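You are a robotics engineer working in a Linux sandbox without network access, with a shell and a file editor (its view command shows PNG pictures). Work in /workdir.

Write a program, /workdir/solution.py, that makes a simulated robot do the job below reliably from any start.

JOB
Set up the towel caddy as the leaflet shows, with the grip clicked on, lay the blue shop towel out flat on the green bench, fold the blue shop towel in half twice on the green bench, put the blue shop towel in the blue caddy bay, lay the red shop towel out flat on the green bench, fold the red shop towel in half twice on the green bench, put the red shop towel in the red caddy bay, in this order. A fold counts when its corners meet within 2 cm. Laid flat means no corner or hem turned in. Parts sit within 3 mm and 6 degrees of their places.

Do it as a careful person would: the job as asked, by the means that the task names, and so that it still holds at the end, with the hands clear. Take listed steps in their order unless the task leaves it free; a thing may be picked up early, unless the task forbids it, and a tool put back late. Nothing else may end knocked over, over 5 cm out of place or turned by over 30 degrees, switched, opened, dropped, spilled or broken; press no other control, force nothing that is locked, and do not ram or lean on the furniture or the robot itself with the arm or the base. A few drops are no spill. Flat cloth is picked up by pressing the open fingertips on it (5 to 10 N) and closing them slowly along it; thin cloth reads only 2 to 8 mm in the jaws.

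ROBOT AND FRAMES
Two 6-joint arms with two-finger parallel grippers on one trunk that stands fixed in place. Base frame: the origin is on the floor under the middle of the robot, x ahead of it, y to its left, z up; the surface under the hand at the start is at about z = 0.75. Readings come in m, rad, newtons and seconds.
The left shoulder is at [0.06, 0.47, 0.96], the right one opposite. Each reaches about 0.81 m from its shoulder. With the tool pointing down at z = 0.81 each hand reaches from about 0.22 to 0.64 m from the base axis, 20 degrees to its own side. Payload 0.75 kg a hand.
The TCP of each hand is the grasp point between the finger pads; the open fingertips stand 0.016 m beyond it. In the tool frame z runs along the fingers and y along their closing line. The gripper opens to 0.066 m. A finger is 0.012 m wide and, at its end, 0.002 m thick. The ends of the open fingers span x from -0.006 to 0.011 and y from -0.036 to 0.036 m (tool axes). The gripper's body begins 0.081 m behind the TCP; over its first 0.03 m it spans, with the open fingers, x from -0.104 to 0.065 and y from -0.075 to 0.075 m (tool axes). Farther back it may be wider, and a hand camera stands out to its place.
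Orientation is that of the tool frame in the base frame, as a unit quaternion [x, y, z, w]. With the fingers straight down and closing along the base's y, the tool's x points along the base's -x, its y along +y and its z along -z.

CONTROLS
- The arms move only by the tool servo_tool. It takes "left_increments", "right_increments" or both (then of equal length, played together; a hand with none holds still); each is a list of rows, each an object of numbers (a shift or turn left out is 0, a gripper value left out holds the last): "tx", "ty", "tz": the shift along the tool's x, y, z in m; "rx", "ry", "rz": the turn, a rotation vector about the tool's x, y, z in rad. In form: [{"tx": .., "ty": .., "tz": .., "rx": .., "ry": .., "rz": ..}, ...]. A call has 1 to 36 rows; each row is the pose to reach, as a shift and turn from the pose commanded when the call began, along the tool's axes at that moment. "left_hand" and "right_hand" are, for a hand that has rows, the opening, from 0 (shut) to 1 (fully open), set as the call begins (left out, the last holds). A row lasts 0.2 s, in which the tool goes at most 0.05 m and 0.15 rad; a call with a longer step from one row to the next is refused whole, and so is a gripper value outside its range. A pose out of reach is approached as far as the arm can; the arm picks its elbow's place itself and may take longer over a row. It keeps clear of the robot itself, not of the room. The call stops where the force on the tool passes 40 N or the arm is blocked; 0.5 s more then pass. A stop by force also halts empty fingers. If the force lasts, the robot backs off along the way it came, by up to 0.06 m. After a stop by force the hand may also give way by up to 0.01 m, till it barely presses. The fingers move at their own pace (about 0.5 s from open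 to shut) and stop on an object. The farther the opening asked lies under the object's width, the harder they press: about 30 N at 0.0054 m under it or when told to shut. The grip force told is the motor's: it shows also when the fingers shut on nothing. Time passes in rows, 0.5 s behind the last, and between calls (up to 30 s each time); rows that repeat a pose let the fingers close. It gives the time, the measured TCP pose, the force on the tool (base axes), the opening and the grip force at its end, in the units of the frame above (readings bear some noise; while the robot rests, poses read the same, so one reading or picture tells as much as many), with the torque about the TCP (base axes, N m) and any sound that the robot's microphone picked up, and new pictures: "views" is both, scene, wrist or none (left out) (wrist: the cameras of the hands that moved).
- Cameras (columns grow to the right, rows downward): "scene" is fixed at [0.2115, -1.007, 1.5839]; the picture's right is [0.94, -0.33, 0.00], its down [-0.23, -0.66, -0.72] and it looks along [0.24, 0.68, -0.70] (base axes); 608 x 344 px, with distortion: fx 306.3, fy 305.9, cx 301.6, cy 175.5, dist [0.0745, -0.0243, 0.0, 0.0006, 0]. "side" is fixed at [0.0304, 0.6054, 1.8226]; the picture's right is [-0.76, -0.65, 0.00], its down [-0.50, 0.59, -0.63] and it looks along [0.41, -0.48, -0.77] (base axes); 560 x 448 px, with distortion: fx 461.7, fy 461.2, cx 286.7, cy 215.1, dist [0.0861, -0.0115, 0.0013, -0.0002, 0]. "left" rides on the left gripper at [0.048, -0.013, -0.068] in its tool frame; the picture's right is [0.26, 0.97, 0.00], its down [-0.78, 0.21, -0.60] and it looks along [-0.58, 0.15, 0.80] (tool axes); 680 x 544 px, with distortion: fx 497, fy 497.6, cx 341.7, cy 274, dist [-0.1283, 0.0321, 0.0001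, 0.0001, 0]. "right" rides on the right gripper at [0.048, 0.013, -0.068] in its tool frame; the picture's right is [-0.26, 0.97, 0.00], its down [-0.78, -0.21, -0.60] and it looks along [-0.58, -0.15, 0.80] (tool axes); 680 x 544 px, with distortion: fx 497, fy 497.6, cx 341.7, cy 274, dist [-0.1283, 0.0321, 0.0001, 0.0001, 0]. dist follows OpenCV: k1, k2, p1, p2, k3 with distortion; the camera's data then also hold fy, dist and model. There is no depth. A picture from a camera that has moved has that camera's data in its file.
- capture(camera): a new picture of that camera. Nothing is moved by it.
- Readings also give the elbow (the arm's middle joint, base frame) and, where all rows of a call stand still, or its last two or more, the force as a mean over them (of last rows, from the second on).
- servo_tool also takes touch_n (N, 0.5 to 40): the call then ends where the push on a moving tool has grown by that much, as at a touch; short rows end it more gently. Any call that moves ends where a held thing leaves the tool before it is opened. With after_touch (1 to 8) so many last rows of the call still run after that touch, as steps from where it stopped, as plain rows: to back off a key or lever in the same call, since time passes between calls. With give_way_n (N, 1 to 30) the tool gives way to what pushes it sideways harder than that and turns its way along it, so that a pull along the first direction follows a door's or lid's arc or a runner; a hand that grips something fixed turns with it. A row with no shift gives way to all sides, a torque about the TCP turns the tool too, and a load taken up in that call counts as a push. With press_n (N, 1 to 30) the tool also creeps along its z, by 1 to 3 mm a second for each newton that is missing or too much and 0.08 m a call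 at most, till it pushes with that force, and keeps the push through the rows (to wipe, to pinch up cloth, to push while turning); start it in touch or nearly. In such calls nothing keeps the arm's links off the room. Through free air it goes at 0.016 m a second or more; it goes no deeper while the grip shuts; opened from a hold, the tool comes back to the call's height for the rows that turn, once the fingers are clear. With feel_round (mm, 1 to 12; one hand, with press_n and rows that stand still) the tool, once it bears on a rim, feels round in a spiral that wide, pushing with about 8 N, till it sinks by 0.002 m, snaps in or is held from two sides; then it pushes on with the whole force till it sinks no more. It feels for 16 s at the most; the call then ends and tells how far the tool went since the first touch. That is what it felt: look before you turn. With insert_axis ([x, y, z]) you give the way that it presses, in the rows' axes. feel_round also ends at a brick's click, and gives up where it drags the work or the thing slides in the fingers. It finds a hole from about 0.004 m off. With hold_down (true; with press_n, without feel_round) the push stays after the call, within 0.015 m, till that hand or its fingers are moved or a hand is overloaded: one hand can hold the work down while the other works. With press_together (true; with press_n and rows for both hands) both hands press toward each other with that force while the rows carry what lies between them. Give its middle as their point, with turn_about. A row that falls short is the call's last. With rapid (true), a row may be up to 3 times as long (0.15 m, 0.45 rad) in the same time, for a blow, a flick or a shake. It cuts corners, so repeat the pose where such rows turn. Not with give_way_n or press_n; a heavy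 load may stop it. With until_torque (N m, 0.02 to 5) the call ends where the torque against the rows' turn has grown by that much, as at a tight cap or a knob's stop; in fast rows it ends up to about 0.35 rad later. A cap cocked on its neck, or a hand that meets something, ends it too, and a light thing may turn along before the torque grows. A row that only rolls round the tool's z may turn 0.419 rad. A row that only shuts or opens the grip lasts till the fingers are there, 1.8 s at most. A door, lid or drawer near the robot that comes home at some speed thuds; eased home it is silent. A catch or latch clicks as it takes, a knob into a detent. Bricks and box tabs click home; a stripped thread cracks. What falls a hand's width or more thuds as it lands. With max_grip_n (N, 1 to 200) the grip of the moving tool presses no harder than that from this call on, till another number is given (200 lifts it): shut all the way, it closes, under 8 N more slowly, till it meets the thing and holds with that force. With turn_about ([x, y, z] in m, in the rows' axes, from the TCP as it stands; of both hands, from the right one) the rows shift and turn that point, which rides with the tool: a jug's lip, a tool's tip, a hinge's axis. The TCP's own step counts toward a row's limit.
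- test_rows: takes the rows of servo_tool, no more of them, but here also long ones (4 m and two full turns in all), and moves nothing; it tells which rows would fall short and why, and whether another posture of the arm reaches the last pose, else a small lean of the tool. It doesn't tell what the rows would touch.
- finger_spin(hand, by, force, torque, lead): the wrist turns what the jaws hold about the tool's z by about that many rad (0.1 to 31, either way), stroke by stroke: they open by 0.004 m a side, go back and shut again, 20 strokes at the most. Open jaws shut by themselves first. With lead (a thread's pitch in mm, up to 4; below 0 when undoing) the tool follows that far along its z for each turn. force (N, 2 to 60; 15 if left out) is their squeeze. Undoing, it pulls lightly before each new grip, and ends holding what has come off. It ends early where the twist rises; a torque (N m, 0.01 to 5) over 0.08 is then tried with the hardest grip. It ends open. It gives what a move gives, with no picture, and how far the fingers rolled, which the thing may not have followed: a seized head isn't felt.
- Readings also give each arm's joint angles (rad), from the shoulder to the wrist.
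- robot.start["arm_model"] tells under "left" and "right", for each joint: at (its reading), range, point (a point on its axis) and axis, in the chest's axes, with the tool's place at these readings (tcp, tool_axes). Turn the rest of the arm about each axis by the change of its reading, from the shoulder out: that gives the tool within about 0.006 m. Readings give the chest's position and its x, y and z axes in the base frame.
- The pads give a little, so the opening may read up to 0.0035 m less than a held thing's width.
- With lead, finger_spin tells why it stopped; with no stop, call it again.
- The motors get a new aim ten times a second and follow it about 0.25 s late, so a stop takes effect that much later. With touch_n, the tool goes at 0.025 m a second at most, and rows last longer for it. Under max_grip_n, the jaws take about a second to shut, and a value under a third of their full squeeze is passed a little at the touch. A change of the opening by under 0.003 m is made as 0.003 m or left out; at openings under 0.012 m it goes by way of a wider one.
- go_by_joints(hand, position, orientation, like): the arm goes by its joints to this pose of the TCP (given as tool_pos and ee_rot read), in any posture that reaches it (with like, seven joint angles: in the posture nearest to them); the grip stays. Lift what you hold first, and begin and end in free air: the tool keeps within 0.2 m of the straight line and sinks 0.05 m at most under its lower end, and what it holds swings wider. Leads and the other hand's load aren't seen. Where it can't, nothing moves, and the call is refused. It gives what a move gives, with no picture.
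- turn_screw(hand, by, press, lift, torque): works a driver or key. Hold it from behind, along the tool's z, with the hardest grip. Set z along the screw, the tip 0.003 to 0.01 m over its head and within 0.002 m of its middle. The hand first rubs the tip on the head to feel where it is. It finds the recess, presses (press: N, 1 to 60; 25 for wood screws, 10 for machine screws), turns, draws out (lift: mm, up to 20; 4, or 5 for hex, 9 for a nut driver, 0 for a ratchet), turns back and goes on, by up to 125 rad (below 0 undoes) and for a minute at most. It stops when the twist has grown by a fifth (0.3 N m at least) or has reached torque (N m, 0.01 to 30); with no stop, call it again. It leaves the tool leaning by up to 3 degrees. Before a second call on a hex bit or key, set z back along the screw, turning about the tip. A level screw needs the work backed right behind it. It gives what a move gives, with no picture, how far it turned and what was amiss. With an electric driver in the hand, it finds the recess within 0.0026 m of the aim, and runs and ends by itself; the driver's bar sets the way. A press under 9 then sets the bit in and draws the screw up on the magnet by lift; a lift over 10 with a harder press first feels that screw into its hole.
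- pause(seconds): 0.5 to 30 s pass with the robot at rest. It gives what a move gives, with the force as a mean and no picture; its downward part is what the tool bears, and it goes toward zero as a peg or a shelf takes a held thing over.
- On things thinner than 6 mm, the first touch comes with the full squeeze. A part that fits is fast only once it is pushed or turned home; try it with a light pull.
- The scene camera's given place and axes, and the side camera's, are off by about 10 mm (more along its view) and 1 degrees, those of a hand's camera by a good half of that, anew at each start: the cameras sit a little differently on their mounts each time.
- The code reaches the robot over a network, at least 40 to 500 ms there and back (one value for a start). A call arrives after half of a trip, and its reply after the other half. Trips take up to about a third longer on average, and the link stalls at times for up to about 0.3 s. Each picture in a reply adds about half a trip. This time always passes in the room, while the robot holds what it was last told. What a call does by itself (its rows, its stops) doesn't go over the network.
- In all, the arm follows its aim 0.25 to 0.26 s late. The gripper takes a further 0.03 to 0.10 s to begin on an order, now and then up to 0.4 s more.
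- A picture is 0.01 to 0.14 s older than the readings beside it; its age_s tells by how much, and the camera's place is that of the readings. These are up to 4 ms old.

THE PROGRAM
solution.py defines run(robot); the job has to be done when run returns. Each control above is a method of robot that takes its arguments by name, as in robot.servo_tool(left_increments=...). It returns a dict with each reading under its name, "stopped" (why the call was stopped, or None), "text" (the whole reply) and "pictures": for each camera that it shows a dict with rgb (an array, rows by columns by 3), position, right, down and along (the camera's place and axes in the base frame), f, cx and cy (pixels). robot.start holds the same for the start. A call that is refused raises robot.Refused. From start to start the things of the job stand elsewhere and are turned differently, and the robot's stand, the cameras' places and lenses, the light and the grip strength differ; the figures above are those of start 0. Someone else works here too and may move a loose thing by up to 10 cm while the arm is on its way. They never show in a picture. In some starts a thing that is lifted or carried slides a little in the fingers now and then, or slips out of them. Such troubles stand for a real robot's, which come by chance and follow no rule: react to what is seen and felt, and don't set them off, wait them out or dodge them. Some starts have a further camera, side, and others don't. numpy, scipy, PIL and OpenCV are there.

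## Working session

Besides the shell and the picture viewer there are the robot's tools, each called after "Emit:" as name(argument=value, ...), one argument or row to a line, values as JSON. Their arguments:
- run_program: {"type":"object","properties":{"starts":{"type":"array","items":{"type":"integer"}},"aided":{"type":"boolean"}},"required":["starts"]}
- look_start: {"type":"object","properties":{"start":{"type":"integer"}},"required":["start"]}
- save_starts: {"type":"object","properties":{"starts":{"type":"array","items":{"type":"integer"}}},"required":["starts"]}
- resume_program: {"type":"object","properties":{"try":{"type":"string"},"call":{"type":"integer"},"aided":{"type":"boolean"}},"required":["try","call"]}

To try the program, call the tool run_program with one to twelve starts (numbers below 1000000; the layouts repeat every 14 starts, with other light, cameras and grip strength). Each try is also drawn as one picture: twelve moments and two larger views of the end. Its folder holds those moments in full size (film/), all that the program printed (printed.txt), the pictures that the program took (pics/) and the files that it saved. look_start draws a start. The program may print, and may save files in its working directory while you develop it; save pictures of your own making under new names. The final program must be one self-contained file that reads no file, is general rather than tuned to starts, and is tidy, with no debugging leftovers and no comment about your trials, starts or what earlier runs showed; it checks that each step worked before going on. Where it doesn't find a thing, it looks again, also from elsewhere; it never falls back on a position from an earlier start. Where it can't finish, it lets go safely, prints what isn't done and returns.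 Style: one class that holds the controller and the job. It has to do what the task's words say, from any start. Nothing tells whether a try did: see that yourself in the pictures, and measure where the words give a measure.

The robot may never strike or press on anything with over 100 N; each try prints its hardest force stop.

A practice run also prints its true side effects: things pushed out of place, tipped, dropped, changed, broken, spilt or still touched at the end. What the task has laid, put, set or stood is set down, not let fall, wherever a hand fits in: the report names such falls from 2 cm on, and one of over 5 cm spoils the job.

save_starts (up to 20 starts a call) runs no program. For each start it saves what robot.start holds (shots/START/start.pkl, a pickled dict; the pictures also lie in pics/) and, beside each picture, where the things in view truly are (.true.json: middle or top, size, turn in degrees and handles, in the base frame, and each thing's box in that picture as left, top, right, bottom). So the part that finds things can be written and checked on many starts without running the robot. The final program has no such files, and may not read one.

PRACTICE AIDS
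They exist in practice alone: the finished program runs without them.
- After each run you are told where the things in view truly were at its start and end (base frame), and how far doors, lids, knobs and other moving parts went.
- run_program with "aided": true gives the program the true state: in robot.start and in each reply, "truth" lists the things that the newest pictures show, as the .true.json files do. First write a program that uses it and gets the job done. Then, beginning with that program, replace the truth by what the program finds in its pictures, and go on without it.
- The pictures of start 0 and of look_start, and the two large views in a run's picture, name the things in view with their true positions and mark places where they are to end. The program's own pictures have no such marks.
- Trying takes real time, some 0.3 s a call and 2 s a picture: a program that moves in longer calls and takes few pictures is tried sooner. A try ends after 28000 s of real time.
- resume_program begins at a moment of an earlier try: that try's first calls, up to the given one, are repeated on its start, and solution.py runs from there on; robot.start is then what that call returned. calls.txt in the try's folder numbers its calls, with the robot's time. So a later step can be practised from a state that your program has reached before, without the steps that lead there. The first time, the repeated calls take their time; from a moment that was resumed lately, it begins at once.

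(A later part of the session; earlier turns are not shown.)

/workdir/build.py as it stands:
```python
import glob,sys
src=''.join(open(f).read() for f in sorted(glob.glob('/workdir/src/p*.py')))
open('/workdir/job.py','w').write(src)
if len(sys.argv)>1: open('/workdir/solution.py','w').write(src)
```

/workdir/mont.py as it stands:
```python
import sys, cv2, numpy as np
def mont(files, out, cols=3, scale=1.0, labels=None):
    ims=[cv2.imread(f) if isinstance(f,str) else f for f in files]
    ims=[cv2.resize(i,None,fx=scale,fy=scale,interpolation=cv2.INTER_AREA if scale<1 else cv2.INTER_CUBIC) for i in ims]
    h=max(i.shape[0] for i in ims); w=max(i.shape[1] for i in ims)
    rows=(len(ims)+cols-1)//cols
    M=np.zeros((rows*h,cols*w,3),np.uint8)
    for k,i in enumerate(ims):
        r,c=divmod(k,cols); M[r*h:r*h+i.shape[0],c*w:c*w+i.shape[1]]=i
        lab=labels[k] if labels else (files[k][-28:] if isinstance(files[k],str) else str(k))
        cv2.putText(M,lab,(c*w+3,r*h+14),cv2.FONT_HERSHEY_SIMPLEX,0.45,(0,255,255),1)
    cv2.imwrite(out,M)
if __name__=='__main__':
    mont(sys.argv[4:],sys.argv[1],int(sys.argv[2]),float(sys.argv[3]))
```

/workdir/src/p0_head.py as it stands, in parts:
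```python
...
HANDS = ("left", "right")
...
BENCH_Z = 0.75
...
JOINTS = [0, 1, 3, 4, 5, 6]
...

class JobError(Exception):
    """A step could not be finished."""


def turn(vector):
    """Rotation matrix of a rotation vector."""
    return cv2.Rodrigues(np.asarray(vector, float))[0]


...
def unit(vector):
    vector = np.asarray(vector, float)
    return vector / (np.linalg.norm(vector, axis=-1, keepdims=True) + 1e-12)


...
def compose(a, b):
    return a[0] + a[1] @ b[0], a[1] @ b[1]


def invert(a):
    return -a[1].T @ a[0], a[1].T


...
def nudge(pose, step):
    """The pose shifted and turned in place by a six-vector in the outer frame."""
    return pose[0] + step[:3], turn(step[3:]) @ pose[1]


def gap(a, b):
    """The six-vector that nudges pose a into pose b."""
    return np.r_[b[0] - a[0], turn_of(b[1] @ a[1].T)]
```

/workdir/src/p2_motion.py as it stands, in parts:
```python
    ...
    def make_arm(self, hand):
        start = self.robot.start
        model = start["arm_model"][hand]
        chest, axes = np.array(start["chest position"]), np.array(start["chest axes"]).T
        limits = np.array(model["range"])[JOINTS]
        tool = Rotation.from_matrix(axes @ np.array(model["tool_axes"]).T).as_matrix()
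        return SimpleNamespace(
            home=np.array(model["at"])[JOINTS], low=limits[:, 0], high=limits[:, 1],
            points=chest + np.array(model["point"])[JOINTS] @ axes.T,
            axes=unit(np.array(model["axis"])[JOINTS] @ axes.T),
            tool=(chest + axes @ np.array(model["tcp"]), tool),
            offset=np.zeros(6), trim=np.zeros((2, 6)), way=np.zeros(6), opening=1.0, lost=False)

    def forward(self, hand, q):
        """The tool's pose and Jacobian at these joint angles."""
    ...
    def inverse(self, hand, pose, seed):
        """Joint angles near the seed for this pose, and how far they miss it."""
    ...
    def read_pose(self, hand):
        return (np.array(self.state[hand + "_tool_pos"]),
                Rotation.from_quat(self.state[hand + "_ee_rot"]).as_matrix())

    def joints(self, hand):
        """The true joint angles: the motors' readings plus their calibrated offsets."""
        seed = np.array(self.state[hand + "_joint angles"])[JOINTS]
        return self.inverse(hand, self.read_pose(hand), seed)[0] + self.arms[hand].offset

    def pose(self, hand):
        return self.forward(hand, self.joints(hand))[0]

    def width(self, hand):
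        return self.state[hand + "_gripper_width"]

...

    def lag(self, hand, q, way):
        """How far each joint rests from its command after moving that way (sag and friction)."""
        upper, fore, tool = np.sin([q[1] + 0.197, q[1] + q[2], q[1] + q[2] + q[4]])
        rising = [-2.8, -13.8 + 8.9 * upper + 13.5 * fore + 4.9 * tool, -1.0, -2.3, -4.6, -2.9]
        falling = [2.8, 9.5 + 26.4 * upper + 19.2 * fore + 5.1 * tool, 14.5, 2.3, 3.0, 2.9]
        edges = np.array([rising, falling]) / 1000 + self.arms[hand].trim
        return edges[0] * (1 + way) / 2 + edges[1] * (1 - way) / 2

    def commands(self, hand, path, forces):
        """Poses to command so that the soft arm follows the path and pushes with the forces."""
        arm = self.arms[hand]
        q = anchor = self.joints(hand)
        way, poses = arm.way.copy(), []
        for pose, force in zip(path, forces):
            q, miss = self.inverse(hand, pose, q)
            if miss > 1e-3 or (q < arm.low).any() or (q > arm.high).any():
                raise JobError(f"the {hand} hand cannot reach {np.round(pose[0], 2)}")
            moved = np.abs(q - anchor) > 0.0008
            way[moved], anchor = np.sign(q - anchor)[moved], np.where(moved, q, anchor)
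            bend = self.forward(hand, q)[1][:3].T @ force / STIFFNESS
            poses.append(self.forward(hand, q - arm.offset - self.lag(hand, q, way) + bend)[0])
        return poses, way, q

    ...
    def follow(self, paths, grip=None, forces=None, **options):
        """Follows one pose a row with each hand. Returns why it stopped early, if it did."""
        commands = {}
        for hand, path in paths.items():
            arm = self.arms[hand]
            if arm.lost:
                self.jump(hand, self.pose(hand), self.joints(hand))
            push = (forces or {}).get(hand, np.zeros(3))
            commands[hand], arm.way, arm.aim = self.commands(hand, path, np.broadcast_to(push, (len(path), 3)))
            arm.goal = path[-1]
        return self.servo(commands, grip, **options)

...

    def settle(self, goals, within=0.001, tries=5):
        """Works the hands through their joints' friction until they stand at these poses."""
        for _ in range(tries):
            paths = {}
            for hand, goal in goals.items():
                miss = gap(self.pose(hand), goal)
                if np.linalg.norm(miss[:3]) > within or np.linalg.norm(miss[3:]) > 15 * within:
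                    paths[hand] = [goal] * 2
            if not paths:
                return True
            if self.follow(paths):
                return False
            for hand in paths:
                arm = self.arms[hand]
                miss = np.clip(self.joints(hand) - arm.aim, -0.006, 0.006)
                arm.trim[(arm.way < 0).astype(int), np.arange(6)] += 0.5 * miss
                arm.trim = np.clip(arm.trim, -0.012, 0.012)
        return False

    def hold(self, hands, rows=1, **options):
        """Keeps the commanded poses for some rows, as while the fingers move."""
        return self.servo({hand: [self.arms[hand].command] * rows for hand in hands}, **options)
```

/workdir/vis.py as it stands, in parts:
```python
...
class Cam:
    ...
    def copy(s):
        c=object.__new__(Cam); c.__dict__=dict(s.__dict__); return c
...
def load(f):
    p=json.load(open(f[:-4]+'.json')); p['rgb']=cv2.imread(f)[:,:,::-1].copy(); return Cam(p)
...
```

View /workdir/v/a.png

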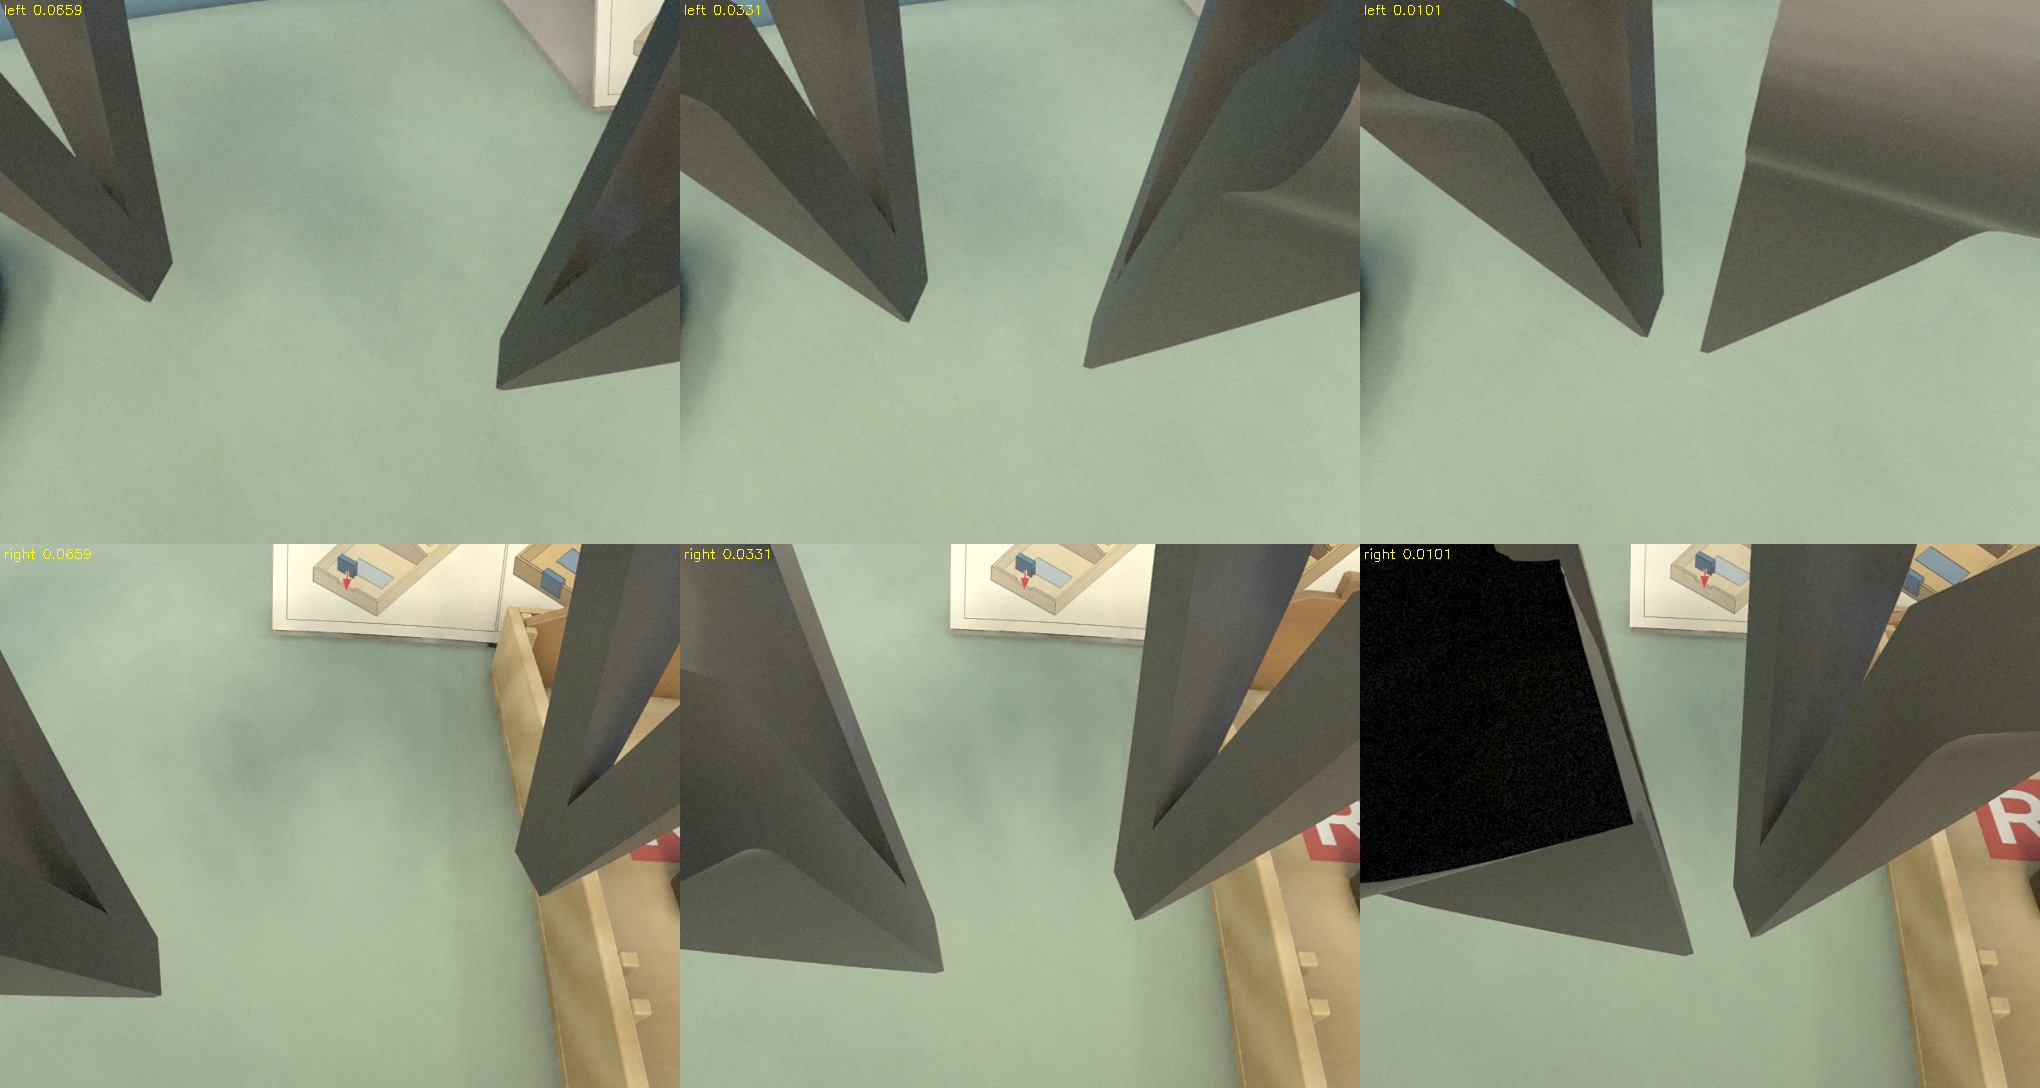

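```bash
cd /workdir; python3 - <<'E'
import re
s=open('src/p2_motion.py').read()
s=s.replace("offset=np.zeros(6), trim=np.zeros((2, 6)), way=np.zeros(6), opening=1.0, lost=False)","offset=np.zeros(6), way=np.zeros(6), opening=1.0, lost=True)")
s=s.replace("""        edges = np.array([rising, falling]) / 1000 + self.arms[hand].trim
        return edges[0] * (1 + way) / 2 + edges[1] * (1 - way) / 2""","""        return (np.array(rising) * (1 + way) + np.array(falling) * (1 - way)) / 2000""")
s=s.replace("    def lag(self, hand, q, way):","    @staticmethod\n    def lag(q, way):").replace("self.lag(hand, q,","self.lag(q,")
s=s.replace("commands[hand], arm.way, arm.aim =","commands[hand], arm.way =").replace("return poses, way, q","return poses, way")
i=s.index("    def settle("); j=s.index("    def hold(")
s=s[:i]+s[j:]
open('src/p2_motion.py','w').write(s)
E
cat > src/p1_init.py <<'E'

def project(view, camera, points):
    """Pixels of points, for the view's lens at this camera pose."""
    local = (np.reshape(points, (-1, 3)) - camera[0]) @ camera[1]
    x, y = local[:, :2].T / np.maximum(local[:, 2], 1e-3)
    r2 = np.minimum(x * x + y * y, 2.0)
    k1, k2, p1, p2 = view.dist[:4]
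    radial = 1 + k1 * r2 + k2 * r2 * r2
    bent = np.c_[x * radial + 2 * p1 * x * y + p2 * (r2 + 2 * x * x),
                 y * radial + p1 * (r2 + 2 * y * y) + 2 * p2 * x * y]
    return bent * view.lens.diagonal()[:2] + view.lens[:2, 2]


def rays(view, pixels):
    """World directions of pixels."""
    flat = cv2.undistortPoints(np.reshape(pixels, (-1, 1, 2)).astype(float), view.lens, view.dist)[:, 0]
    return np.c_[flat, np.ones(len(flat))] @ view.camera[1].T


def on_level(view, pixels, height):
    """Where pixels lie if they are at this height over the bench."""
    way = rays(view, pixels)
    return view.camera[0] + way * ((BENCH_Z + height - view.camera[0][2]) / way[:, 2:])


def sample(image, pixels):
    """The image's values at pixels (a two-dimensional array of them), zero outside."""
    pixels = pixels.astype(np.float32)
    return cv2.remap(image, pixels[..., 0], pixels[..., 1], cv2.INTER_LINEAR, borderValue=0)


def chroma(rgb, blur=0.8):
    """Log red/green, log blue/green and brightness."""
    image = cv2.GaussianBlur(rgb.astype(np.float32), (0, 0), blur) + 2
    return np.log(image[..., 0] / image[..., 1]), np.log(image[..., 2] / image[..., 1]), image.max(2)


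def edge(start, end, outward, inside, outside, spacing=0.004):
    """A straight edge of a model, between two kinds of colour."""
    start, end = np.array(start, float), np.array(end, float)
    length = np.linalg.norm(end - start)
    along = np.linspace(0.0015, length - 0.0015, max(3, int(length / spacing)))
    return SimpleNamespace(points=start + along[:, None] * unit(end - start), tangent=unit(end - start),
                           outward=np.array(outward, float), inside=inside, outside=outside)


class TowelJob:
    """The controller of both arms and the job they do."""

    def __init__(self, robot):
        self.robot = robot
        self.state = robot.start
        self.arms = {hand: self.make_arm(hand) for hand in HANDS}
        for hand, arm in self.arms.items():
            picture = robot.start["pictures"][hand]
            arm.command = arm.goal = self.read_pose(hand)
            arm.mount = arm.read_mount = compose(invert(arm.goal), self.read_camera(picture))
            arm.gains = self.white_balance(picture["rgb"])
        self.caddy = None

E
cat > src/p3_vision.py <<'E'
    # ---------------------------------------------------------------------- vision

    @staticmethod
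    def read_camera(picture):
        axes = np.array([picture["right"], picture["down"], picture["along"]]).T
        return np.array(picture["position"]), Rotation.from_matrix(axes).as_matrix()

    @staticmethod
    def white_balance(rgb):
        """Channel gains that give the bench its standard colour and brightness."""
        a, b, light = chroma(rgb, 2)
        bench = (light > 55) & (a > -0.34) & (a < 0.12) & (b > -0.45) & (b < -0.06) & (a + b < -0.22)
        if bench.sum() < 3000:
            return np.ones(3, np.float32)
        gains = np.exp([-0.13 - np.median(a[bench]), 0, -0.25 - np.median(b[bench])])
        return (gains * 120 / np.median(rgb[..., 1][bench])).astype(np.float32)

    def make_view(self, hand, picture):
        """A hand camera's picture with its calibrated pose and a mask for each kind of colour."""
        arm = self.arms[hand]
        tool = compose(self.read_camera(picture), invert(arm.read_mount))
        motors = self.inverse(hand, tool, np.array(self.state[hand + "_joint angles"])[JOINTS])[0]
        tool = self.forward(hand, motors + arm.offset)[0]
        rgb = picture["rgb"] * arm.gains
        a, b, light = chroma(rgb)
        lit = light > 30
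        dark = (light < 62) & (np.abs(a - 0.02) < 0.22) & (np.abs(b + 0.1) < 0.24)
        masks = dict(red=(a > 0.55) & (a + b > 0.2) & lit, blue=(b > 0.12) & (a < -0.22) & (b > -0.35 * a) & lit,
                     wood=(a > 0.1) & (b < -0.33) & (a + b < 0) & lit, dark=dark, light=light > 70,
                     green=(a < 0) & (a + b < -0.18) & (b < 0.1) & (light > 18))
        lens = np.array([[picture["f"], 0, picture["cx"]], [0, picture.get("fy", picture["f"]), picture["cy"]],
                         [0, 0, 1]])
        return SimpleNamespace(hand=hand, motors=motors, tool=tool, camera=compose(tool, arm.mount),
                               width=self.width(hand), lens=lens, dist=np.array(picture.get("dist", [0.0] * 5)),
                               rgb=cv2.GaussianBlur(rgb, (0, 0), 0.6), a=a, b=b, light=light,
                               masks={kind: mask.astype(np.float32) for kind, mask in masks.items()})

    def look(self, hand):
        return self.make_view(hand, self.robot.capture(camera=hand)["pictures"][hand])

    @staticmethod
    def trace(view, camera, line, reach):
        """Seeks a model edge across its projection. Returns its points, their pixels and normals."""
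        pixels = project(view, camera, line.points)
        tangent = unit(project(view, camera, line.points + 1e-3 * line.tangent) - pixels)
        normal = tangent[:, ::-1] * [-1, 1]
        normal *= np.sign(((project(view, camera, line.points + 1e-3 * line.outward) - pixels)
                           * normal).sum(1))[:, None]
        steps = np.arange(-reach - 5, reach + 5.1, 0.5)
        across = pixels[:, None] + normal[:, None] * steps[:, None]
        count, rows = len(steps) - 20, np.arange(len(pixels))
        inside, outside = (sample(view.masks[kind], across) for kind in (line.inside, line.outside))
        fits = np.minimum(np.mean([inside[:, k:k + count] for k in range(1, 7)], 0),
                          np.mean([outside[:, k:k + count] for k in range(14, 20)], 0)) > 0.75
        colour = sample(view.rgb, across)
        contrast = np.linalg.norm(colour[:, 12:12 + count] - colour[:, 8:8 + count], axis=2)
        best = np.argmax(fits * contrast * (1 - 0.5 * np.abs(steps[10:-10]) / reach), 1)
        found = fits[rows, best] & ((line.points - camera[0]) @ camera[1][:, 2] > 0.03)
        window = colour[rows[:, None], best[:, None] + np.arange(4, 17)]
        window = window - window[:, :2].mean(1, keepdims=True)
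        change = window[:, -2:].mean(1, keepdims=True)
        share = np.clip((window * change).sum(2) / ((change * change).sum(2) + 1e-6), 0, 1)
        shift = steps[best + 10] + (6.5 - share.sum(1)) / 2
        return line.points[found], (pixels + normal * shift[:, None])[found], normal[found]

    def fit_model(self, view, thing, model, reaches, spread):
        """Fits a thing's world pose to the edges in a view.

        model gives the edges seen from a point in the thing's frame; spread says how far each of the
        six freedoms (in the thing's frame) may differ from the guess.
        """
        prior = np.diag(1 / np.square(spread))
        step, camera = np.zeros(6), compose(invert(thing), view.camera)

        def seen_from(step):
            return compose(invert((step[:3], turn(step[3:]))), camera)

        for reach in reaches:
            traced = [self.trace(view, seen_from(step), line, reach) for line in model(seen_from(step)[0])]
            points, pixels, normals = map(np.concatenate, zip(*traced))
            if len(points) < 10:
                return None

            def misses(step):
                return ((project(view, seen_from(step), points) - pixels) * normals).sum(1)

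            for scale in np.maximum(reach / np.array([2, 4, 8, 8]), 0.6):
                miss = misses(step)
                slopes = np.array([misses(step + 1e-5 * axis) - miss for axis in np.eye(6)]).T / 1e-5
                weighted = slopes.T / (1 + (miss / scale) ** 2) / max(scale, 1) ** 2
                step = step - np.linalg.solve(weighted @ slopes + prior, weighted @ miss + prior @ step)
        return SimpleNamespace(pose=compose(thing, (step[:3], turn(step[3:]))), camera=seen_from(step),
                               support=int((np.abs(misses(step)) < 1.2).sum()), traced=len(points),
                               information=weighted @ slopes)

    @staticmethod
    def caddy_edges(eye):
        """The floor labels and the caddy's outline against the bench."""
        lines = []
        for colour, middle in LABELS.items():
            for side in (-1, 1):
                u, v = middle + side * 0.025, side * 0.055
                lines.append(edge((u, -0.055, 0.0067), (u, 0.055, 0.0067), (side, 0, 0), colour, "wood"))
                lines.append(edge((middle - 0.025, v, 0.0067), (middle + 0.025, v, 0.0067), (0, side, 0),
                                  colour, "wood", 0.003))
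        for side in (-1, 1):
            v, z = side * CADDY_V, RIM * (side * eye[1] < CADDY_V)
            lines.append(edge((-CADDY_U, v, z), (CADDY_U, v, z), (0, side, 1 if z else -1), "wood", "green", 0.006))
            for end in (-1, 1):
                u, z = end * CADDY_U, RIM * (end * eye[0] < CADDY_U)
                lines.append(edge((u, side * 0.035, z), (u, v, z), (end, 0, 1 if z else -1), "wood", "green"))
        return lines

E
python3 - <<'E'
s=open('/workdir/src/p0_head.py').read()
s=s.replace('''

class JobError''','''
# The caddy, in its own frame.
CADDY_U, CADDY_V, RIM, FLOOR = 0.206, 0.101, 0.045, 0.006
LABELS = {"red": 0.094, "blue": -0.100}


class JobError''')
open('/workdir/src/p0_head.py','w').write(s)
E
python3 build.py
cat > dev.py <<'E'
import sys,pickle,time,json,glob,os; sys.path.insert(0,'/workdir')
from job import *
from mont import mont
np.set_printoptions(linewidth=200,suppress=True,precision=1)
r=np.radians
class Fake:
    def __init__(s,st): s.start=pickle.load(open(f'/workdir/shots/{st}/start.pkl','rb'))
def loadpic(f):
    p=json.load(open(f[:-4]+'.json')); p['rgb']=cv2.imread(f)[:,:,::-1].copy(); return p
def bgr(v,sc=1,gamma=1):
    im=np.clip(255*(np.maximum(v.rgb[:,:,::-1],0)/255)**gamma,0,255).astype(np.uint8)
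    return cv2.resize(im,None,fx=sc,fy=sc,interpolation=cv2.INTER_CUBIC) if sc!=1 else np.ascontiguousarray(im)
def drawsegs(v,thing,segs,im,sc=1,col=(0,255,0)):
    cam=compose(invert(thing),v.camera)
    for a,b in segs:
        P=np.linspace(a,b,12)
        if ((P-cam[0])@cam[1][:,2]).min()<0.02: continue
        uv=(project(v,cam,P)+0.5)*sc-0.5
        cv2.polylines(im,[(uv*16).round().astype(np.int32)],False,col,1,cv2.LINE_AA,4)
    return im
def rect(u0,u1,v0,v1,z):
    P=[(u0,v0,z),(u1,v0,z),(u1,v1,z),(u0,v1,z)]; return [(np.array(P[i]),np.array(P[(i+1)%4])) for i in range(4)]
def box(u0,u1,v0,v1,z0,z1):
    return rect(u0,u1,v0,v1,z0)+rect(u0,u1,v0,v1,z1)+[(np.array([u,v,z0]),np.array([u,v,z1])) for u in (u0,u1) for v in (v0,v1)]
rot=lambda im: cv2.rotate(im,cv2.ROTATE_180)
def true_caddy(st):
    t=[t for t in json.load(open(f'/workdir/shots/{st%14}/pics/000_right.true.json'))['things'] if t['name']=='towel caddy'][0]
    return (np.array([*t['centre'][:2],0.75]),turn([0,0,r(t['yaw']+90)]))
E
cat > t3.py <<'E'
from dev import *
G=np.array([-0.0065,0.0045,0.016,0.0,-0.3,0.3,0.3,0.002,0.0])
def fingers(G,w):
    xa,xb,zt,e,da,dbx,dby,t,dz=G; L=[]
    for s in (-1,1):
        y=s*(w/2+e); A=np.array([xa,y,zt]); B=np.array([xb,y,zt+dz]); B2=B+[0,s*t,0]
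        L+=[edge(A,B,(0,0,1),'dark','light',0.0008),edge(A,A+0.035*np.array([da,0,-1]),(-1,0,0),'dark','light',0.002),edge(B2,B2+0.02*np.array([dbx,s*dby,-1]),(0.3,s*0.3,1),'dark','light',0.0015)]
    return L
data=[]
for st in (0,3,7):
    s=TowelJob(Fake(st)); L=pickle.load(open(f'runs/006_start{st}/L.pkl','rb'))
    for h in HANDS:
        V=[]
        for x in L:
            if x[0]==h and x[1]=='finger' and x[3]>0.03:
                s.state=dict(s.state); s.state[h+'_joint angles']=x[4]; s.state[h+'_gripper_width']=x[3]; V.append(s.make_view(h,x[2]))
        data.append([st,h,V,s.arms[h].read_mount,np.zeros(6)])
for reach in (60,40,25,12,6,4,3):
    obs=[]
    for d in data:
        st,h,V,M,x=d
        if reach>=40:
            v=V[0]; f=s.fit_model(v,v.tool,lambda e:fingers(G,v.width),(80,50,30,20),[.01,.01,.01,.02,.02,.02]); d[4]=x=gap(M,f.camera)
        o=[]
        for v in V:
            for k,line in enumerate(fingers(G,v.width)):
                P,uv,n=s.trace(v,nudge(M,x),line,reach); idx=[np.argmin(np.linalg.norm(line.points-p,axis=1)) for p in P]
                o.append((v,k,np.array(idx,int),uv,n))
        obs.append(o)
    def res(z):
        R=[]; g=z[:9]
        for i,(d,o) in enumerate(zip(data,obs)):
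            x=z[9+6*i:15+6*i]; cam=nudge(d[3],x); F={id(v):fingers(g,v.width) for v in d[2]}
            for v,k,idx,uv,n in o:
                P=F[id(v)][k].points; R.append(((project(v,cam,P[np.minimum(idx,len(P)-1)])-uv)*n).sum(1))
            R.append(x/np.array([.008]*3+[.012]*3)*0.3)
        return np.concatenate(R)
    z=least_squares(res,np.r_[G,np.concatenate([d[4] for d in data])],loss='cauchy',f_scale=max(0.4,reach/8),x_scale=np.r_[[1e-3]*4,[.05]*3,1e-3,1e-3,np.tile([1e-3]*3+[5e-3]*3,6)],max_nfev=8)
    G=z.x[:9]
    for i,d in enumerate(data): d[4]=z.x[9+6*i:15+6*i]
    print(reach,G*1000,np.median(np.abs(z.fun)),len(z.fun))
ims=[]
for st,h,V,M,x in data:
    print(st,h,M[1].T@x[:3]*1000,M[1].T@x[3:]*1000)
    v=V[0]; v.camera=nudge(M,x); ims.append(rot(drawsegs(v,(np.zeros(3),np.eye(3)),[(l.points[0],l.points[-1]) for l in fingers(G,v.width)],bgr(v))))
mont(ims,'v/a.png',3,0.7)
E
time python3 t3.py
```

```text
60 [  -5.2    5.3   21.7    1.1 -130.6  239.2  245.3   -0.3    0.2] 0.6661360030447657 1650
40 [  -3.4    7.3   21.     0.6 -155.3  247.2  274.3    0.    -0.2] 0.46437863888556563 1602
25 [   0.6   11.2   16.4    0.6 -148.4  246.7  305.4    0.2   -0.2] 0.43039404367696366 1616
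12 [   0.6   11.2   15.9    0.5 -150.1  244.7  305.     0.5   -0.2] 0.3621495216809263 1618
6 [   0.7   11.2   15.1    0.5 -153.7  238.4  314.2    0.7   -0.2] 0.3018897940299222 1618
4 [   0.6   11.1   14.4    0.4 -156.8  233.7  323.7    0.7   -0.2] 0.2576456096910107 1611
3 [   0.5   11.    14.1    0.4 -158.2  231.9  325.8    0.8   -0.2] 0.2429034392622277 1599
0 left [ 1.1 -2.6  0.2] [  4.4 -33.  -20.1]
0 right [-0.3  0.  13.8] [ 3.  43.2 13.4]
3 left [ 2.6 -1.  -1.2] [ 25.5 -30.4 -12.7]
3 right [-1.3  4.1  5.8] [-3.4 28.  14.9]
7 left [ 3.2  2.6 -4.4] [  9.4 -14.9  -7. ]
7 right [ -6.9   8.6 -17.8] [10.4 13.2 -6.8]
real	0m18.131s
user	0m21.446s
sys	0m0.549s
```

```bash
cd /workdir; python3 - <<'E'
s=open('src/p3_vision.py').read()
s=s.replace('''        return SimpleNamespace(pose=compose(thing, (step[:3], turn(step[3:]))), camera=seen_from(step),
                               support=int((np.abs(misses(step)) < 1.2).sum()), traced=len(points),
                               information=weighted @ slopes)
''','''        camera, good = seen_from(step), np.abs(misses(step)) < 1.2
        slopes = np.array([((project(view, nudge(camera, 1e-5 * axis), points) - project(view, camera, points))
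                            * normals).sum(1)[good] for axis in np.eye(6)]) / 1e-5
        return SimpleNamespace(pose=compose(thing, (step[:3], turn(step[3:]))), camera=camera, view=view,
                               support=int(good.sum()), traced=len(points), information=slopes @ slopes.T)
''')
open('src/p3_vision.py','w').write(s)
E
cat > src/p4_calib.py <<'E'
    # ----------------------------------------------------------------- calibration

    def solve_calibration(self, sights, finger_sights):
        """Joint offsets, camera mounts and the caddy's place that best explain all the fits.

        Returns each sight's misfit in standard deviations.
        """
        def whitener(fit, floor):
            covariance = 0.15 * np.linalg.inv(fit.information + np.eye(6)) + np.diag(np.repeat(floor, 3) ** 2)
            return np.linalg.cholesky(np.linalg.inv(covariance)).T

        def unpack(x):
            return ({hand: (x[12 * k:12 * k + 6], nudge(self.arms[hand].read_mount, x[12 * k + 6:12 * k + 12]))
                     for k, hand in enumerate(HANDS)},
                    (self.caddy[0] + [x[24], x[25], 0], turn([0, 0, x[26]]) @ self.caddy[1]))

        def misfits(x):
            arms, caddy = unpack(x)
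            rows = []
            for fit, weight in zip(sights, weights):
                offset, mount = arms[fit.view.hand]
                camera = compose(self.forward(fit.view.hand, fit.view.motors + offset)[0], mount)
                rows.append(weight @ gap(fit.camera, compose(invert(caddy), camera)))
            rows += [weight @ gap(fit.camera, arms[fit.view.hand][1])
                     for fit, weight in zip(finger_sights, weights[len(sights):])]
            return np.r_[np.concatenate(rows), x / spread]

        weights = [whitener(fit, (0.0003, 0.001)) for fit in sights]
        weights += [whitener(fit, (0.0001, 0.002)) for fit in finger_sights]
        spread = np.r_[np.tile([0.015, 0.015, 0.015, 0.06, 0.04, 0.04] + [0.01] * 3 + [0.015] * 3, 2), 0.05, 0.05, 0.2]
        solution = least_squares(misfits, np.zeros(27), x_scale=spread, loss="soft_l1", f_scale=3, max_nfev=12)
        arms, self.caddy = unpack(solution.x)
        for hand, arm in self.arms.items():
            arm.offset, arm.mount = arms[hand]
        return np.sqrt((solution.fun[:6 * len(sights)].reshape(-1, 6) ** 2).mean(1))

E
python3 build.py
cat > t4.py <<'E'
from dev import *
out={}
for st in (0,3,7):
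    s=TowelJob(Fake(st)); s.caddy=true_caddy(st); s.state=dict(s.state); S=[]
    D=[x for x in pickle.load(open(f'runs/005_start{st}/D.pkl','rb')) if x[0]=='right'][1::2]
    fs=sorted(glob.glob(f'runs/005_start{st}/pics/*_right.png'))[1:]
    items=[('right',loadpic(f),np.insert(d[3],2,0)) for d,f in zip(D,fs)]
    items+=[(x[0],x[2],x[4]) for x in pickle.load(open(f'runs/006_start{st}/L.pkl','rb')) if x[1]=='caddy']
    for it in range(2):
        S=[]
        for h,p,q in items:
            s.state[h+'_joint angles']=q; v=s.make_view(h,p)
            f=s.fit_model(v,s.caddy,s.caddy_edges,(60,30,15,8,4) if it==0 else (10,5,3),[.03,.03,.02,.07,.07,.07])
            if f and f.support>60 and f.support>0.8*f.traced:
                f.view=SimpleNamespace(hand=h,motors=v.motors); S.append(f)
        t=time.time(); m=s.solve_calibration(S,[]); print(st,len(S),len(items),m.round(1),time.time()-t)
    for h in HANDS:
        a=s.arms[h]; print(h,a.offset*1000,gap(a.read_mount,a.mount)*1000)
    print('caddy',gap(true_caddy(st),s.caddy)*1000)
    out[st]=(S,{h:(s.arms[h].offset,s.arms[h].mount) for h in HANDS},s.caddy)
pickle.dump(out,open('cal.pkl','wb'))
E
time python3 t4.py
```

```text
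0 64 64 [ 1.3  2.5  3.   1.4  3.4  1.1  0.9  2.2  2.1  2.5  2.8  1.6  1.7  2.8  1.6  2.2  1.3  1.8  2.7  2.2  1.8  1.7  1.7  2.4  2.   1.9  1.3  1.6  2.7  2.2  1.   1.7  2.2  2.4  2.3  2.3  2.5  2.8  2.1
  3.6  2.7  2.7  2.4  2.3  3.   2.5  4.   3.8  4.7  2.7  1.5  3.2  3.   5.3  3.  77.2  9.1  2.4  4.5  2.7  1.3  4.4  4.   4.5] 3.26111102104187
0 64 64 [0.8 1.5 2.  1.2 2.7 0.3 0.7 1.4 1.3 1.2 1.8 1.  1.5 1.2 0.8 1.6 0.8 1.  1.1 1.1 1.3 1.1 0.9 1.  1.1 1.  0.7 0.9 1.3 0.8 0.6 1.4 1.4 1.6 1.1 0.6 1.9 1.8 1.3 7.8 1.7 1.7 1.8 1.5 1.3 1.9 2.4 2.3 2.5
 1.6 1.  1.7 2.1 2.2 1.5 1.9 9.2 1.8 2.3 1.4 1.1 2.8 2.2 3. ] 3.202767848968506
left [-7.5 -0.   1.1 17.8 14.4  8.9] [ 1.  -3.1  3.2  4.  -9.5 -0.9]
right [ -6.6  -0.9   4.1  28.6  -5.9 -39.9] [-10.5   1.   13.8  -4.1   1.8  -6. ]
caddy [-0.6  2.4  0.   0.   0.   6.3]
3 63 64 [ 1.2  1.2  4.2  2.3  1.9  2.8  1.7  3.5  3.1  3.1  3.7  2.1  4.   2.5  2.4  2.7  4.2  2.7  2.7  1.3  3.9  1.9  2.7  3.1  2.5  3.4  2.1  2.1  1.9  2.   1.8  1.5  2.8  2.5  2.6  2.3  3.8  2.4  3.7
  6.9  7.1  7.7  7.1  8.1  6.6  8.4  7.9  9.8  8.6  7.1  8.3 10.2 11.5  7.5  6.2  7.4  8.6  9.9  7.3  7.9  9.1  7.9  6.6] 2.822472095489502
3 63 64 [ 1.4  1.4  4.3  2.5  2.1  3.   1.9  3.6  3.5  3.3  4.   2.3  4.3  2.7  2.8  2.9  4.6  2.8  2.8  1.4  4.4  2.   2.9  3.6  2.7  3.8  2.2  2.3  2.   2.1  2.   1.6  3.2  2.7  2.8  2.6  4.   2.7  3.9
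  6.7  6.9  7.5  7.   7.9  6.4  8.2  7.8  9.8  8.5  7.   8.2 10.  11.5  7.3  6.7  7.2  8.4  9.8  7.2  7.7  9.   7.9  6.5] 3.1315886974334717
left [  9.9   3.7   1.2 -81.4   2.6 -29.6] [-3.4 -0.9  3.2 -0.3  4.4  4.4]
right [  2.9   3.   -1.1  -2.7 -27.2  22.3] [-9.2  0.7  5.   2.6 -2.6  2.8]
caddy [ 5.8  4.   0.   0.   0.  11.1]
7 62 64 [0.3 0.5 1.8 1.3 1.  0.7 0.6 0.9 1.3 0.7 1.3 1.1 1.5 1.  0.8 1.  1.3 0.9 1.  0.5 0.7 1.2 1.1 0.7 0.9 1.  0.9 0.4 0.6 1.  0.6 0.7 1.5 0.6 0.5 1.  1.2 1.6 1.7 1.1 1.6 1.4 1.2 1.3 1.8 5.2 2.6 1.2 1.1
 1.5 4.8 3.  1.3 0.7 3.8 2.  1.7 1.9 1.7 2.  4.2 2. ] 2.8674814701080322
7 62 64 [0.4 0.5 1.9 1.2 1.  0.7 0.6 0.9 1.3 0.7 1.3 1.1 1.5 1.  1.  1.  1.3 0.9 1.  0.5 0.7 1.2 1.1 0.7 1.  1.  0.9 0.4 0.6 1.  0.7 0.7 1.6 0.6 0.5 1.  1.2 1.6 1.6 1.1 1.5 1.1 0.9 1.2 1.9 2.4 2.5 1.2 1.1
 1.3 4.8 3.  1.4 0.7 3.7 1.9 1.8 2.  1.5 2.3 4.2 2.1] 2.868051290512085
left [-10.2   2.5  -3.   24.    2.8 -24. ] [-3.2  3.  -0.3 -0.5  1.5  3.1]
right [ 28.6   2.4  -7.  -82.4 -12.9 -39.6] [  3.1  -2.9 -14.6  13.6   3.3  -4.9]
caddy [ 3.4 -3.7  0.   0.   0.   8.5]
real	0m43.390s
user	0m48.425s
sys	0m0.515s
```

```bash
cd /workdir; cat > t5.py <<'E'
from dev import *
out=pickle.load(open('cal.pkl','rb'))
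for st,(S,cal,cad) in out.items():
    s=TowelJob(Fake(st)); T=true_caddy(st)
    for h in HANDS:
        F=[f for f in S if f.view.hand==h]
        W=[np.linalg.cholesky(np.linalg.inv(0.15*np.linalg.inv(f.information+np.eye(6))+np.diag(np.repeat((.0003,.001),3)**2))).T for f in F]
        for name,sp in (('fixed',[1e-4]*6),('xy',[.02,.02,1e-5,1e-5,1e-5,1e-5]),('xyz',[.02,.02,.02,1e-5,1e-5,1e-5]),('all',[.02]*3+[.02,.02,1e-5])):
            spread=np.r_[[.03,.03,.03,.06,.04,.04],[.01]*3,[.015]*3,sp]
            def res(x):
                m=nudge(s.arms[h].read_mount,x[6:12]); c=invert(nudge(T,x[12:]))
                return np.r_[np.concatenate([w@gap(f.camera,compose(c,compose(s.forward(h,f.view.motors+x[:6])[0],m))) for f,w in zip(F,W)]),x/spread]
            z=least_squares(res,np.zeros(18),x_scale=spread,loss='soft_l1',f_scale=3)
            print(st,h,name,f'{np.median(np.sqrt((z.fun[:-18].reshape(-1,6)**2).mean(1))):.2f}',z.x[:6]*1000,z.x[6:12]*1000,z.x[12:]*1000,z.nfev)
E
time python3 t5.py
```

```text
0 left fixed 1.08 [-7.3 -2.5 -0.8 15.5 16.5  6.7] [  0.1  -1.7   7.    6.3 -12.5  -0.8] [-0.1 -0.2  0.1  0.2 -0.1  0.1] 13
0 left xy 0.80 [-0.7 -0.2 -4.9 14.9 16.4 11. ] [-1.9 -1.8  7.5  7.9 -9.9 -1.3] [-3.9 -4.8  0.   0.  -0.   0. ] 11
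0 left xyz 0.70 [-0.2 -2.4 -4.1 14.5 17.7 11.6] [-1.3 -1.9  5.6  8.2 -9.9 -1.4] [-4.8 -3.3  2.3  0.  -0.   0. ] 11
0 left all 0.71 [-1.4  0.4 -3.7 13.9 17.3  9.9] [-1.4 -1.7  5.6  7.5 -9.3 -1.2] [-3.9 -2.1 -0.6  3.5 -0.5  0. ] 13
0 right fixed 0.89 [-14.5  -3.9   5.4  29.2  -4.8 -41.6] [-11.2   1.2  14.4  -3.5   2.9  -6. ] [-0.1  0.  -0.   0.   0.  -0. ] 12
0 right xy 0.93 [-14.2  -4.7   6.8  29.4  -5.2 -41.4] [-11.1   1.3  14.4  -3.4   2.6  -6. ] [-0.6  0.1 -0.   0.   0.   0. ] 12
0 right xyz 0.92 [-14.3  -4.4   7.4  29.4  -6.  -41.5] [-11.2   1.3  14.7  -3.4   2.5  -6. ] [-0.6  0.  -0.6  0.   0.   0. ] 14
0 right all 0.73 [-14.7  10.5   5.8  30.6  -5.7 -42.4] [-11.3   1.2  14.3  -3.4   3.   -6.1] [-3.  -0.3 -5.3 -2.2 13.9  0. ] 10
3 left fixed 1.12 [ 24.3   8.4  -5.1 -74.3  -3.3 -17.9] [-0.5 -0.2  4.2  9.4  9.4  2.5] [-0.3  0.2 -0.2 -0.2 -0.1  0.1] 15
3 left xy 0.91 [ 28.1   5.    0.9 -75.2  -3.3 -15.3] [ 0.7 -1.4  2.4  8.4  8.4  2.3] [-4.6  2.3  0.  -0.   0.   0. ] 12
3 left xyz 0.93 [ 28.2   4.5   1.1 -75.3  -3.  -15.2] [ 0.8 -1.5  2.   8.5  8.4  2.2] [-4.8  2.6  0.6 -0.   0.   0. ] 12
3 left all 0.79 [ 30.1  -4.3   0.5 -74.3  -2.2 -12.3] [ 0.8 -1.8  2.4  9.4  7.   1.9] [-5.8 -0.3  8.9 -9.8 -1.   0. ] 14
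3 right fixed 0.91 [  0.5  -1.9   3.2  -8.9 -21.9  33.8] [-10.    0.    5.6   2.1  -4.1   4.3] [ 4.4 -0.6 -0.1  0.1  0.1  0.1] 15
3 right xy 0.66 [ -3.3  -1.2   1.3 -10.4 -21.1  31. ] [-10.2  -0.2   5.8   2.1  -3.5   4. ] [ 5.4 -2.4 -0.   0.   0.   0. ] 11
3 right xyz 0.66 [ -3.5  -0.8   2.3 -10.5 -22.4  30.9] [-10.2  -0.2   6.3   2.2  -3.5   4. ] [ 5.3 -2.5 -1.   0.   0.   0. ] 15
3 right all 0.55 [ -4.   11.    0.8  -9.1 -22.2  29.8] [-10.3  -0.3   5.9   2.   -3.1   3.8] [ 3.5 -2.7 -4.6 -1.1 11.   0. ] 13
7 left fixed 1.42 [-10.   -0.4   3.2  25.9   3.2 -30.7] [-0.2  3.  -1.8 -3.1 -1.9  3.9] [-0.2 -0.1  0.1  0.1 -0.   0.2] 12
7 left xy 1.45 [ -3.8   0.2   1.5  24.6   2.9 -26. ] [-1.6  2.6 -1.5 -1.7 -0.   3.4] [-4.  -3.5  0.   0.   0.   0. ] 9
7 left xyz 1.45 [ -3.4  -3.1   3.   24.1   4.3 -25.3] [-1.   2.4 -3.5 -1.6 -0.1  3.3] [-4.9 -1.5  2.8 -0.   0.   0. ] 10
7 left all 1.43 [ -0.6  -0.2   2.   25.4   4.2 -21.7] [-0.9  2.2 -3.6  0.5 -0.8  2.8] [-7.9 -2.6  1.2 -0.1  5.7  0. ] 9
7 right fixed 1.13 [ 23.3   1.1  -4.4 -81.4 -13.5 -37.1] [  3.3  -2.7 -14.8  13.5   2.8  -4.6] [ 2.8 -5.4  0.1  0.2  0.1  0.1] 17
7 right xy 0.91 [ 18.2   1.8  -6.  -83.  -13.2 -41.1] [  3.1  -3.  -14.5  13.7   3.2  -5.1] [ 3.8 -7.8  0.   0.   0.  -0. ] 13
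7 right xyz 0.85 [ 18.5   0.9  -8.1 -82.8 -10.4 -41.1] [  3.3  -3.  -15.6  13.7   3.3  -5.1] [ 4.  -7.5  2.   0.   0.  -0. ] 14
7 right all 0.77 [ 18.9   2.7  -9.  -79.9 -10.5 -41.9] [  3.3  -3.2 -15.6  13.3   3.6  -5.2] [ 3.7 -6.4  1.5  3.4  1.8 -0. ] 14
real	0m30.162s
user	0m29.487s
sys	0m0.129s
```

```bash
cd /workdir; cat > t6.py <<'E'
from dev import *
out=pickle.load(open('cal.pkl','rb')); PRI={}
for st,(S,cal,cad) in out.items():
    s=TowelJob(Fake(st)); T=true_caddy(st)
    for h in HANDS:
        F=[f for f in S if f.view.hand==h]
        W=[np.linalg.cholesky(np.linalg.inv(0.15*np.linalg.inv(f.information+np.eye(6))+np.diag(np.repeat((.0003,.001),3)**2))).T for f in F]
        spread=np.r_[[.03,.015,.015,.06,.04,.04],[.01]*3,[.015]*3,[.01,.01,.004,.005,.005,1e-5]]
        def res(x):
            m=nudge(s.arms[h].read_mount,x[6:12]); c=invert(nudge(T,x[12:]))
            return np.r_[np.concatenate([w@gap(f.camera,compose(c,compose(s.forward(h,f.view.motors+x[:6])[0],m))) for f,w in zip(F,W)]),x/spread]
        z=least_squares(res,np.zeros(18),x_scale=spread,loss='soft_l1',f_scale=3)
        C=np.linalg.inv(z.jac.T@z.jac)[6:12,6:12]; PRI[st,h]=(z.x[6:12],np.linalg.cholesky(np.linalg.inv(C)).T)
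        print(st,h,z.x[6:12]*1000,np.sqrt(np.diag(C))*1000)
pickle.dump(PRI,open('pri.pkl','wb'))
E
python3 t6.py; python3 - <<'E'
s=open('/workdir/t3.py').read()
s=s.replace("data=[]","data=[]; PRI=pickle.load(open('pri.pkl','rb'))")
s=s.replace("R.append(x/np.array([.008]*3+[.012]*3)*0.3)","m,W=PRI[d[0],d[1]]; R.append(W@(x-m)*1.0)")
s=s.replace("G=np.array([-0.0065,0.0045,0.016,0.0,-0.3,0.3,0.3,0.002,0.0])","G=np.array([0.0,0.0105,0.016,0.0004,-0.16,0.23,0.33,0.001,0.0])")
s=s.replace("(60,40,25,12,6,4,3)","(40,20,10,5,4,3,3)").replace("max_nfev=8","max_nfev=25").replace("loss='cauchy'","loss='soft_l1'")
s=s.replace("print(st,h,M[1].T@x[:3]*1000,M[1].T@x[3:]*1000)","print(st,h,x*1000,(x-PRI[st,h][0])*1000)")
open('/workdir/t3.py','w').write(s)
E
time python3 t3.py
```

```text
0 left [-1.4 -1.7  5.6  7.5 -9.3 -1.2] [ 0.4  0.7  0.6  0.6  0.5 14. ]
0 right [-11.3   1.2  14.3  -3.4   2.9  -6.1] [ 0.2  0.5  0.3  0.3  0.4 14.3]
3 left [ 0.8 -1.7  2.5  9.5  7.1  1.9] [ 0.4  0.7  0.6  0.6  0.5 14. ]
3 right [-10.3  -0.3   5.9   2.   -3.1   3.8] [ 0.2  0.5  0.3  0.4  0.4 14.2]
7 left [-0.9  2.2 -3.6  0.4 -0.8  2.8] [ 0.4  0.7  0.7  0.7  0.6 14.1]
7 right [  3.3  -3.2 -15.6  13.3   3.6  -5.2] [ 0.2  0.7  0.3  0.4  0.4 14.3]
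40 [  -2.8    8.3   18.1    0.8 -163.8  210.1  394.8   -1.4   -0.4] 0.8010837777218158 1618
20 [  -2.9    8.1   17.3    0.6 -160.5  215.   401.7   -1.3   -0. ] 0.6804324112568306 1561
10 [  -3.1    7.9   17.1    0.6 -158.   215.7  396.9   -0.9   -0.1] 0.5611472771355903 1573
5 [  -3.     7.8   16.7    0.4 -158.4  216.2  393.9   -0.3   -0.1] 0.4372349303063812 1579
4 [  -2.8    7.8   16.5    0.4 -158.7  215.4  395.8   -0.1   -0.1] 0.3994417546390671 1588
3 [  -2.6    7.9   16.2    0.3 -159.5  213.1  401.1    0.2   -0.1] 0.3648875127341299 1566
3 [  -2.5    8.    16.1    0.2 -160.4  210.9  404.7    0.3   -0.1] 0.33827182860300725 1557
0 left [-1.1 -1.3  4.7 21.8 -9.3 -7.5] [ 0.2  0.4 -0.8 14.3 -0.  -6.3]
0 right [-12.2  -0.4  14.1 -17.7   3.   -3.8] [ -0.9  -1.6  -0.2 -14.3   0.    2.3]
3 left [-0.7  0.6  2.8 24.2  7.2 -1.1] [-1.5  2.3  0.2 14.7  0.1 -3. ]
3 right [-10.2  -1.3   5.2 -10.7  -3.2   3.4] [  0.1  -1.   -0.8 -12.7  -0.1  -0.5]
7 left [-1.6  2.3 -2.2 11.8 -0.7 -0.8] [-0.7  0.1  1.4 11.4  0.  -3.7]
7 right [  2.3  -2.7 -16.2  13.1   3.7  -0.5] [-1.   0.5 -0.6 -0.2  0.1  4.6]
real	0m20.316s
user	0m23.328s
sys	0m0.507s
```

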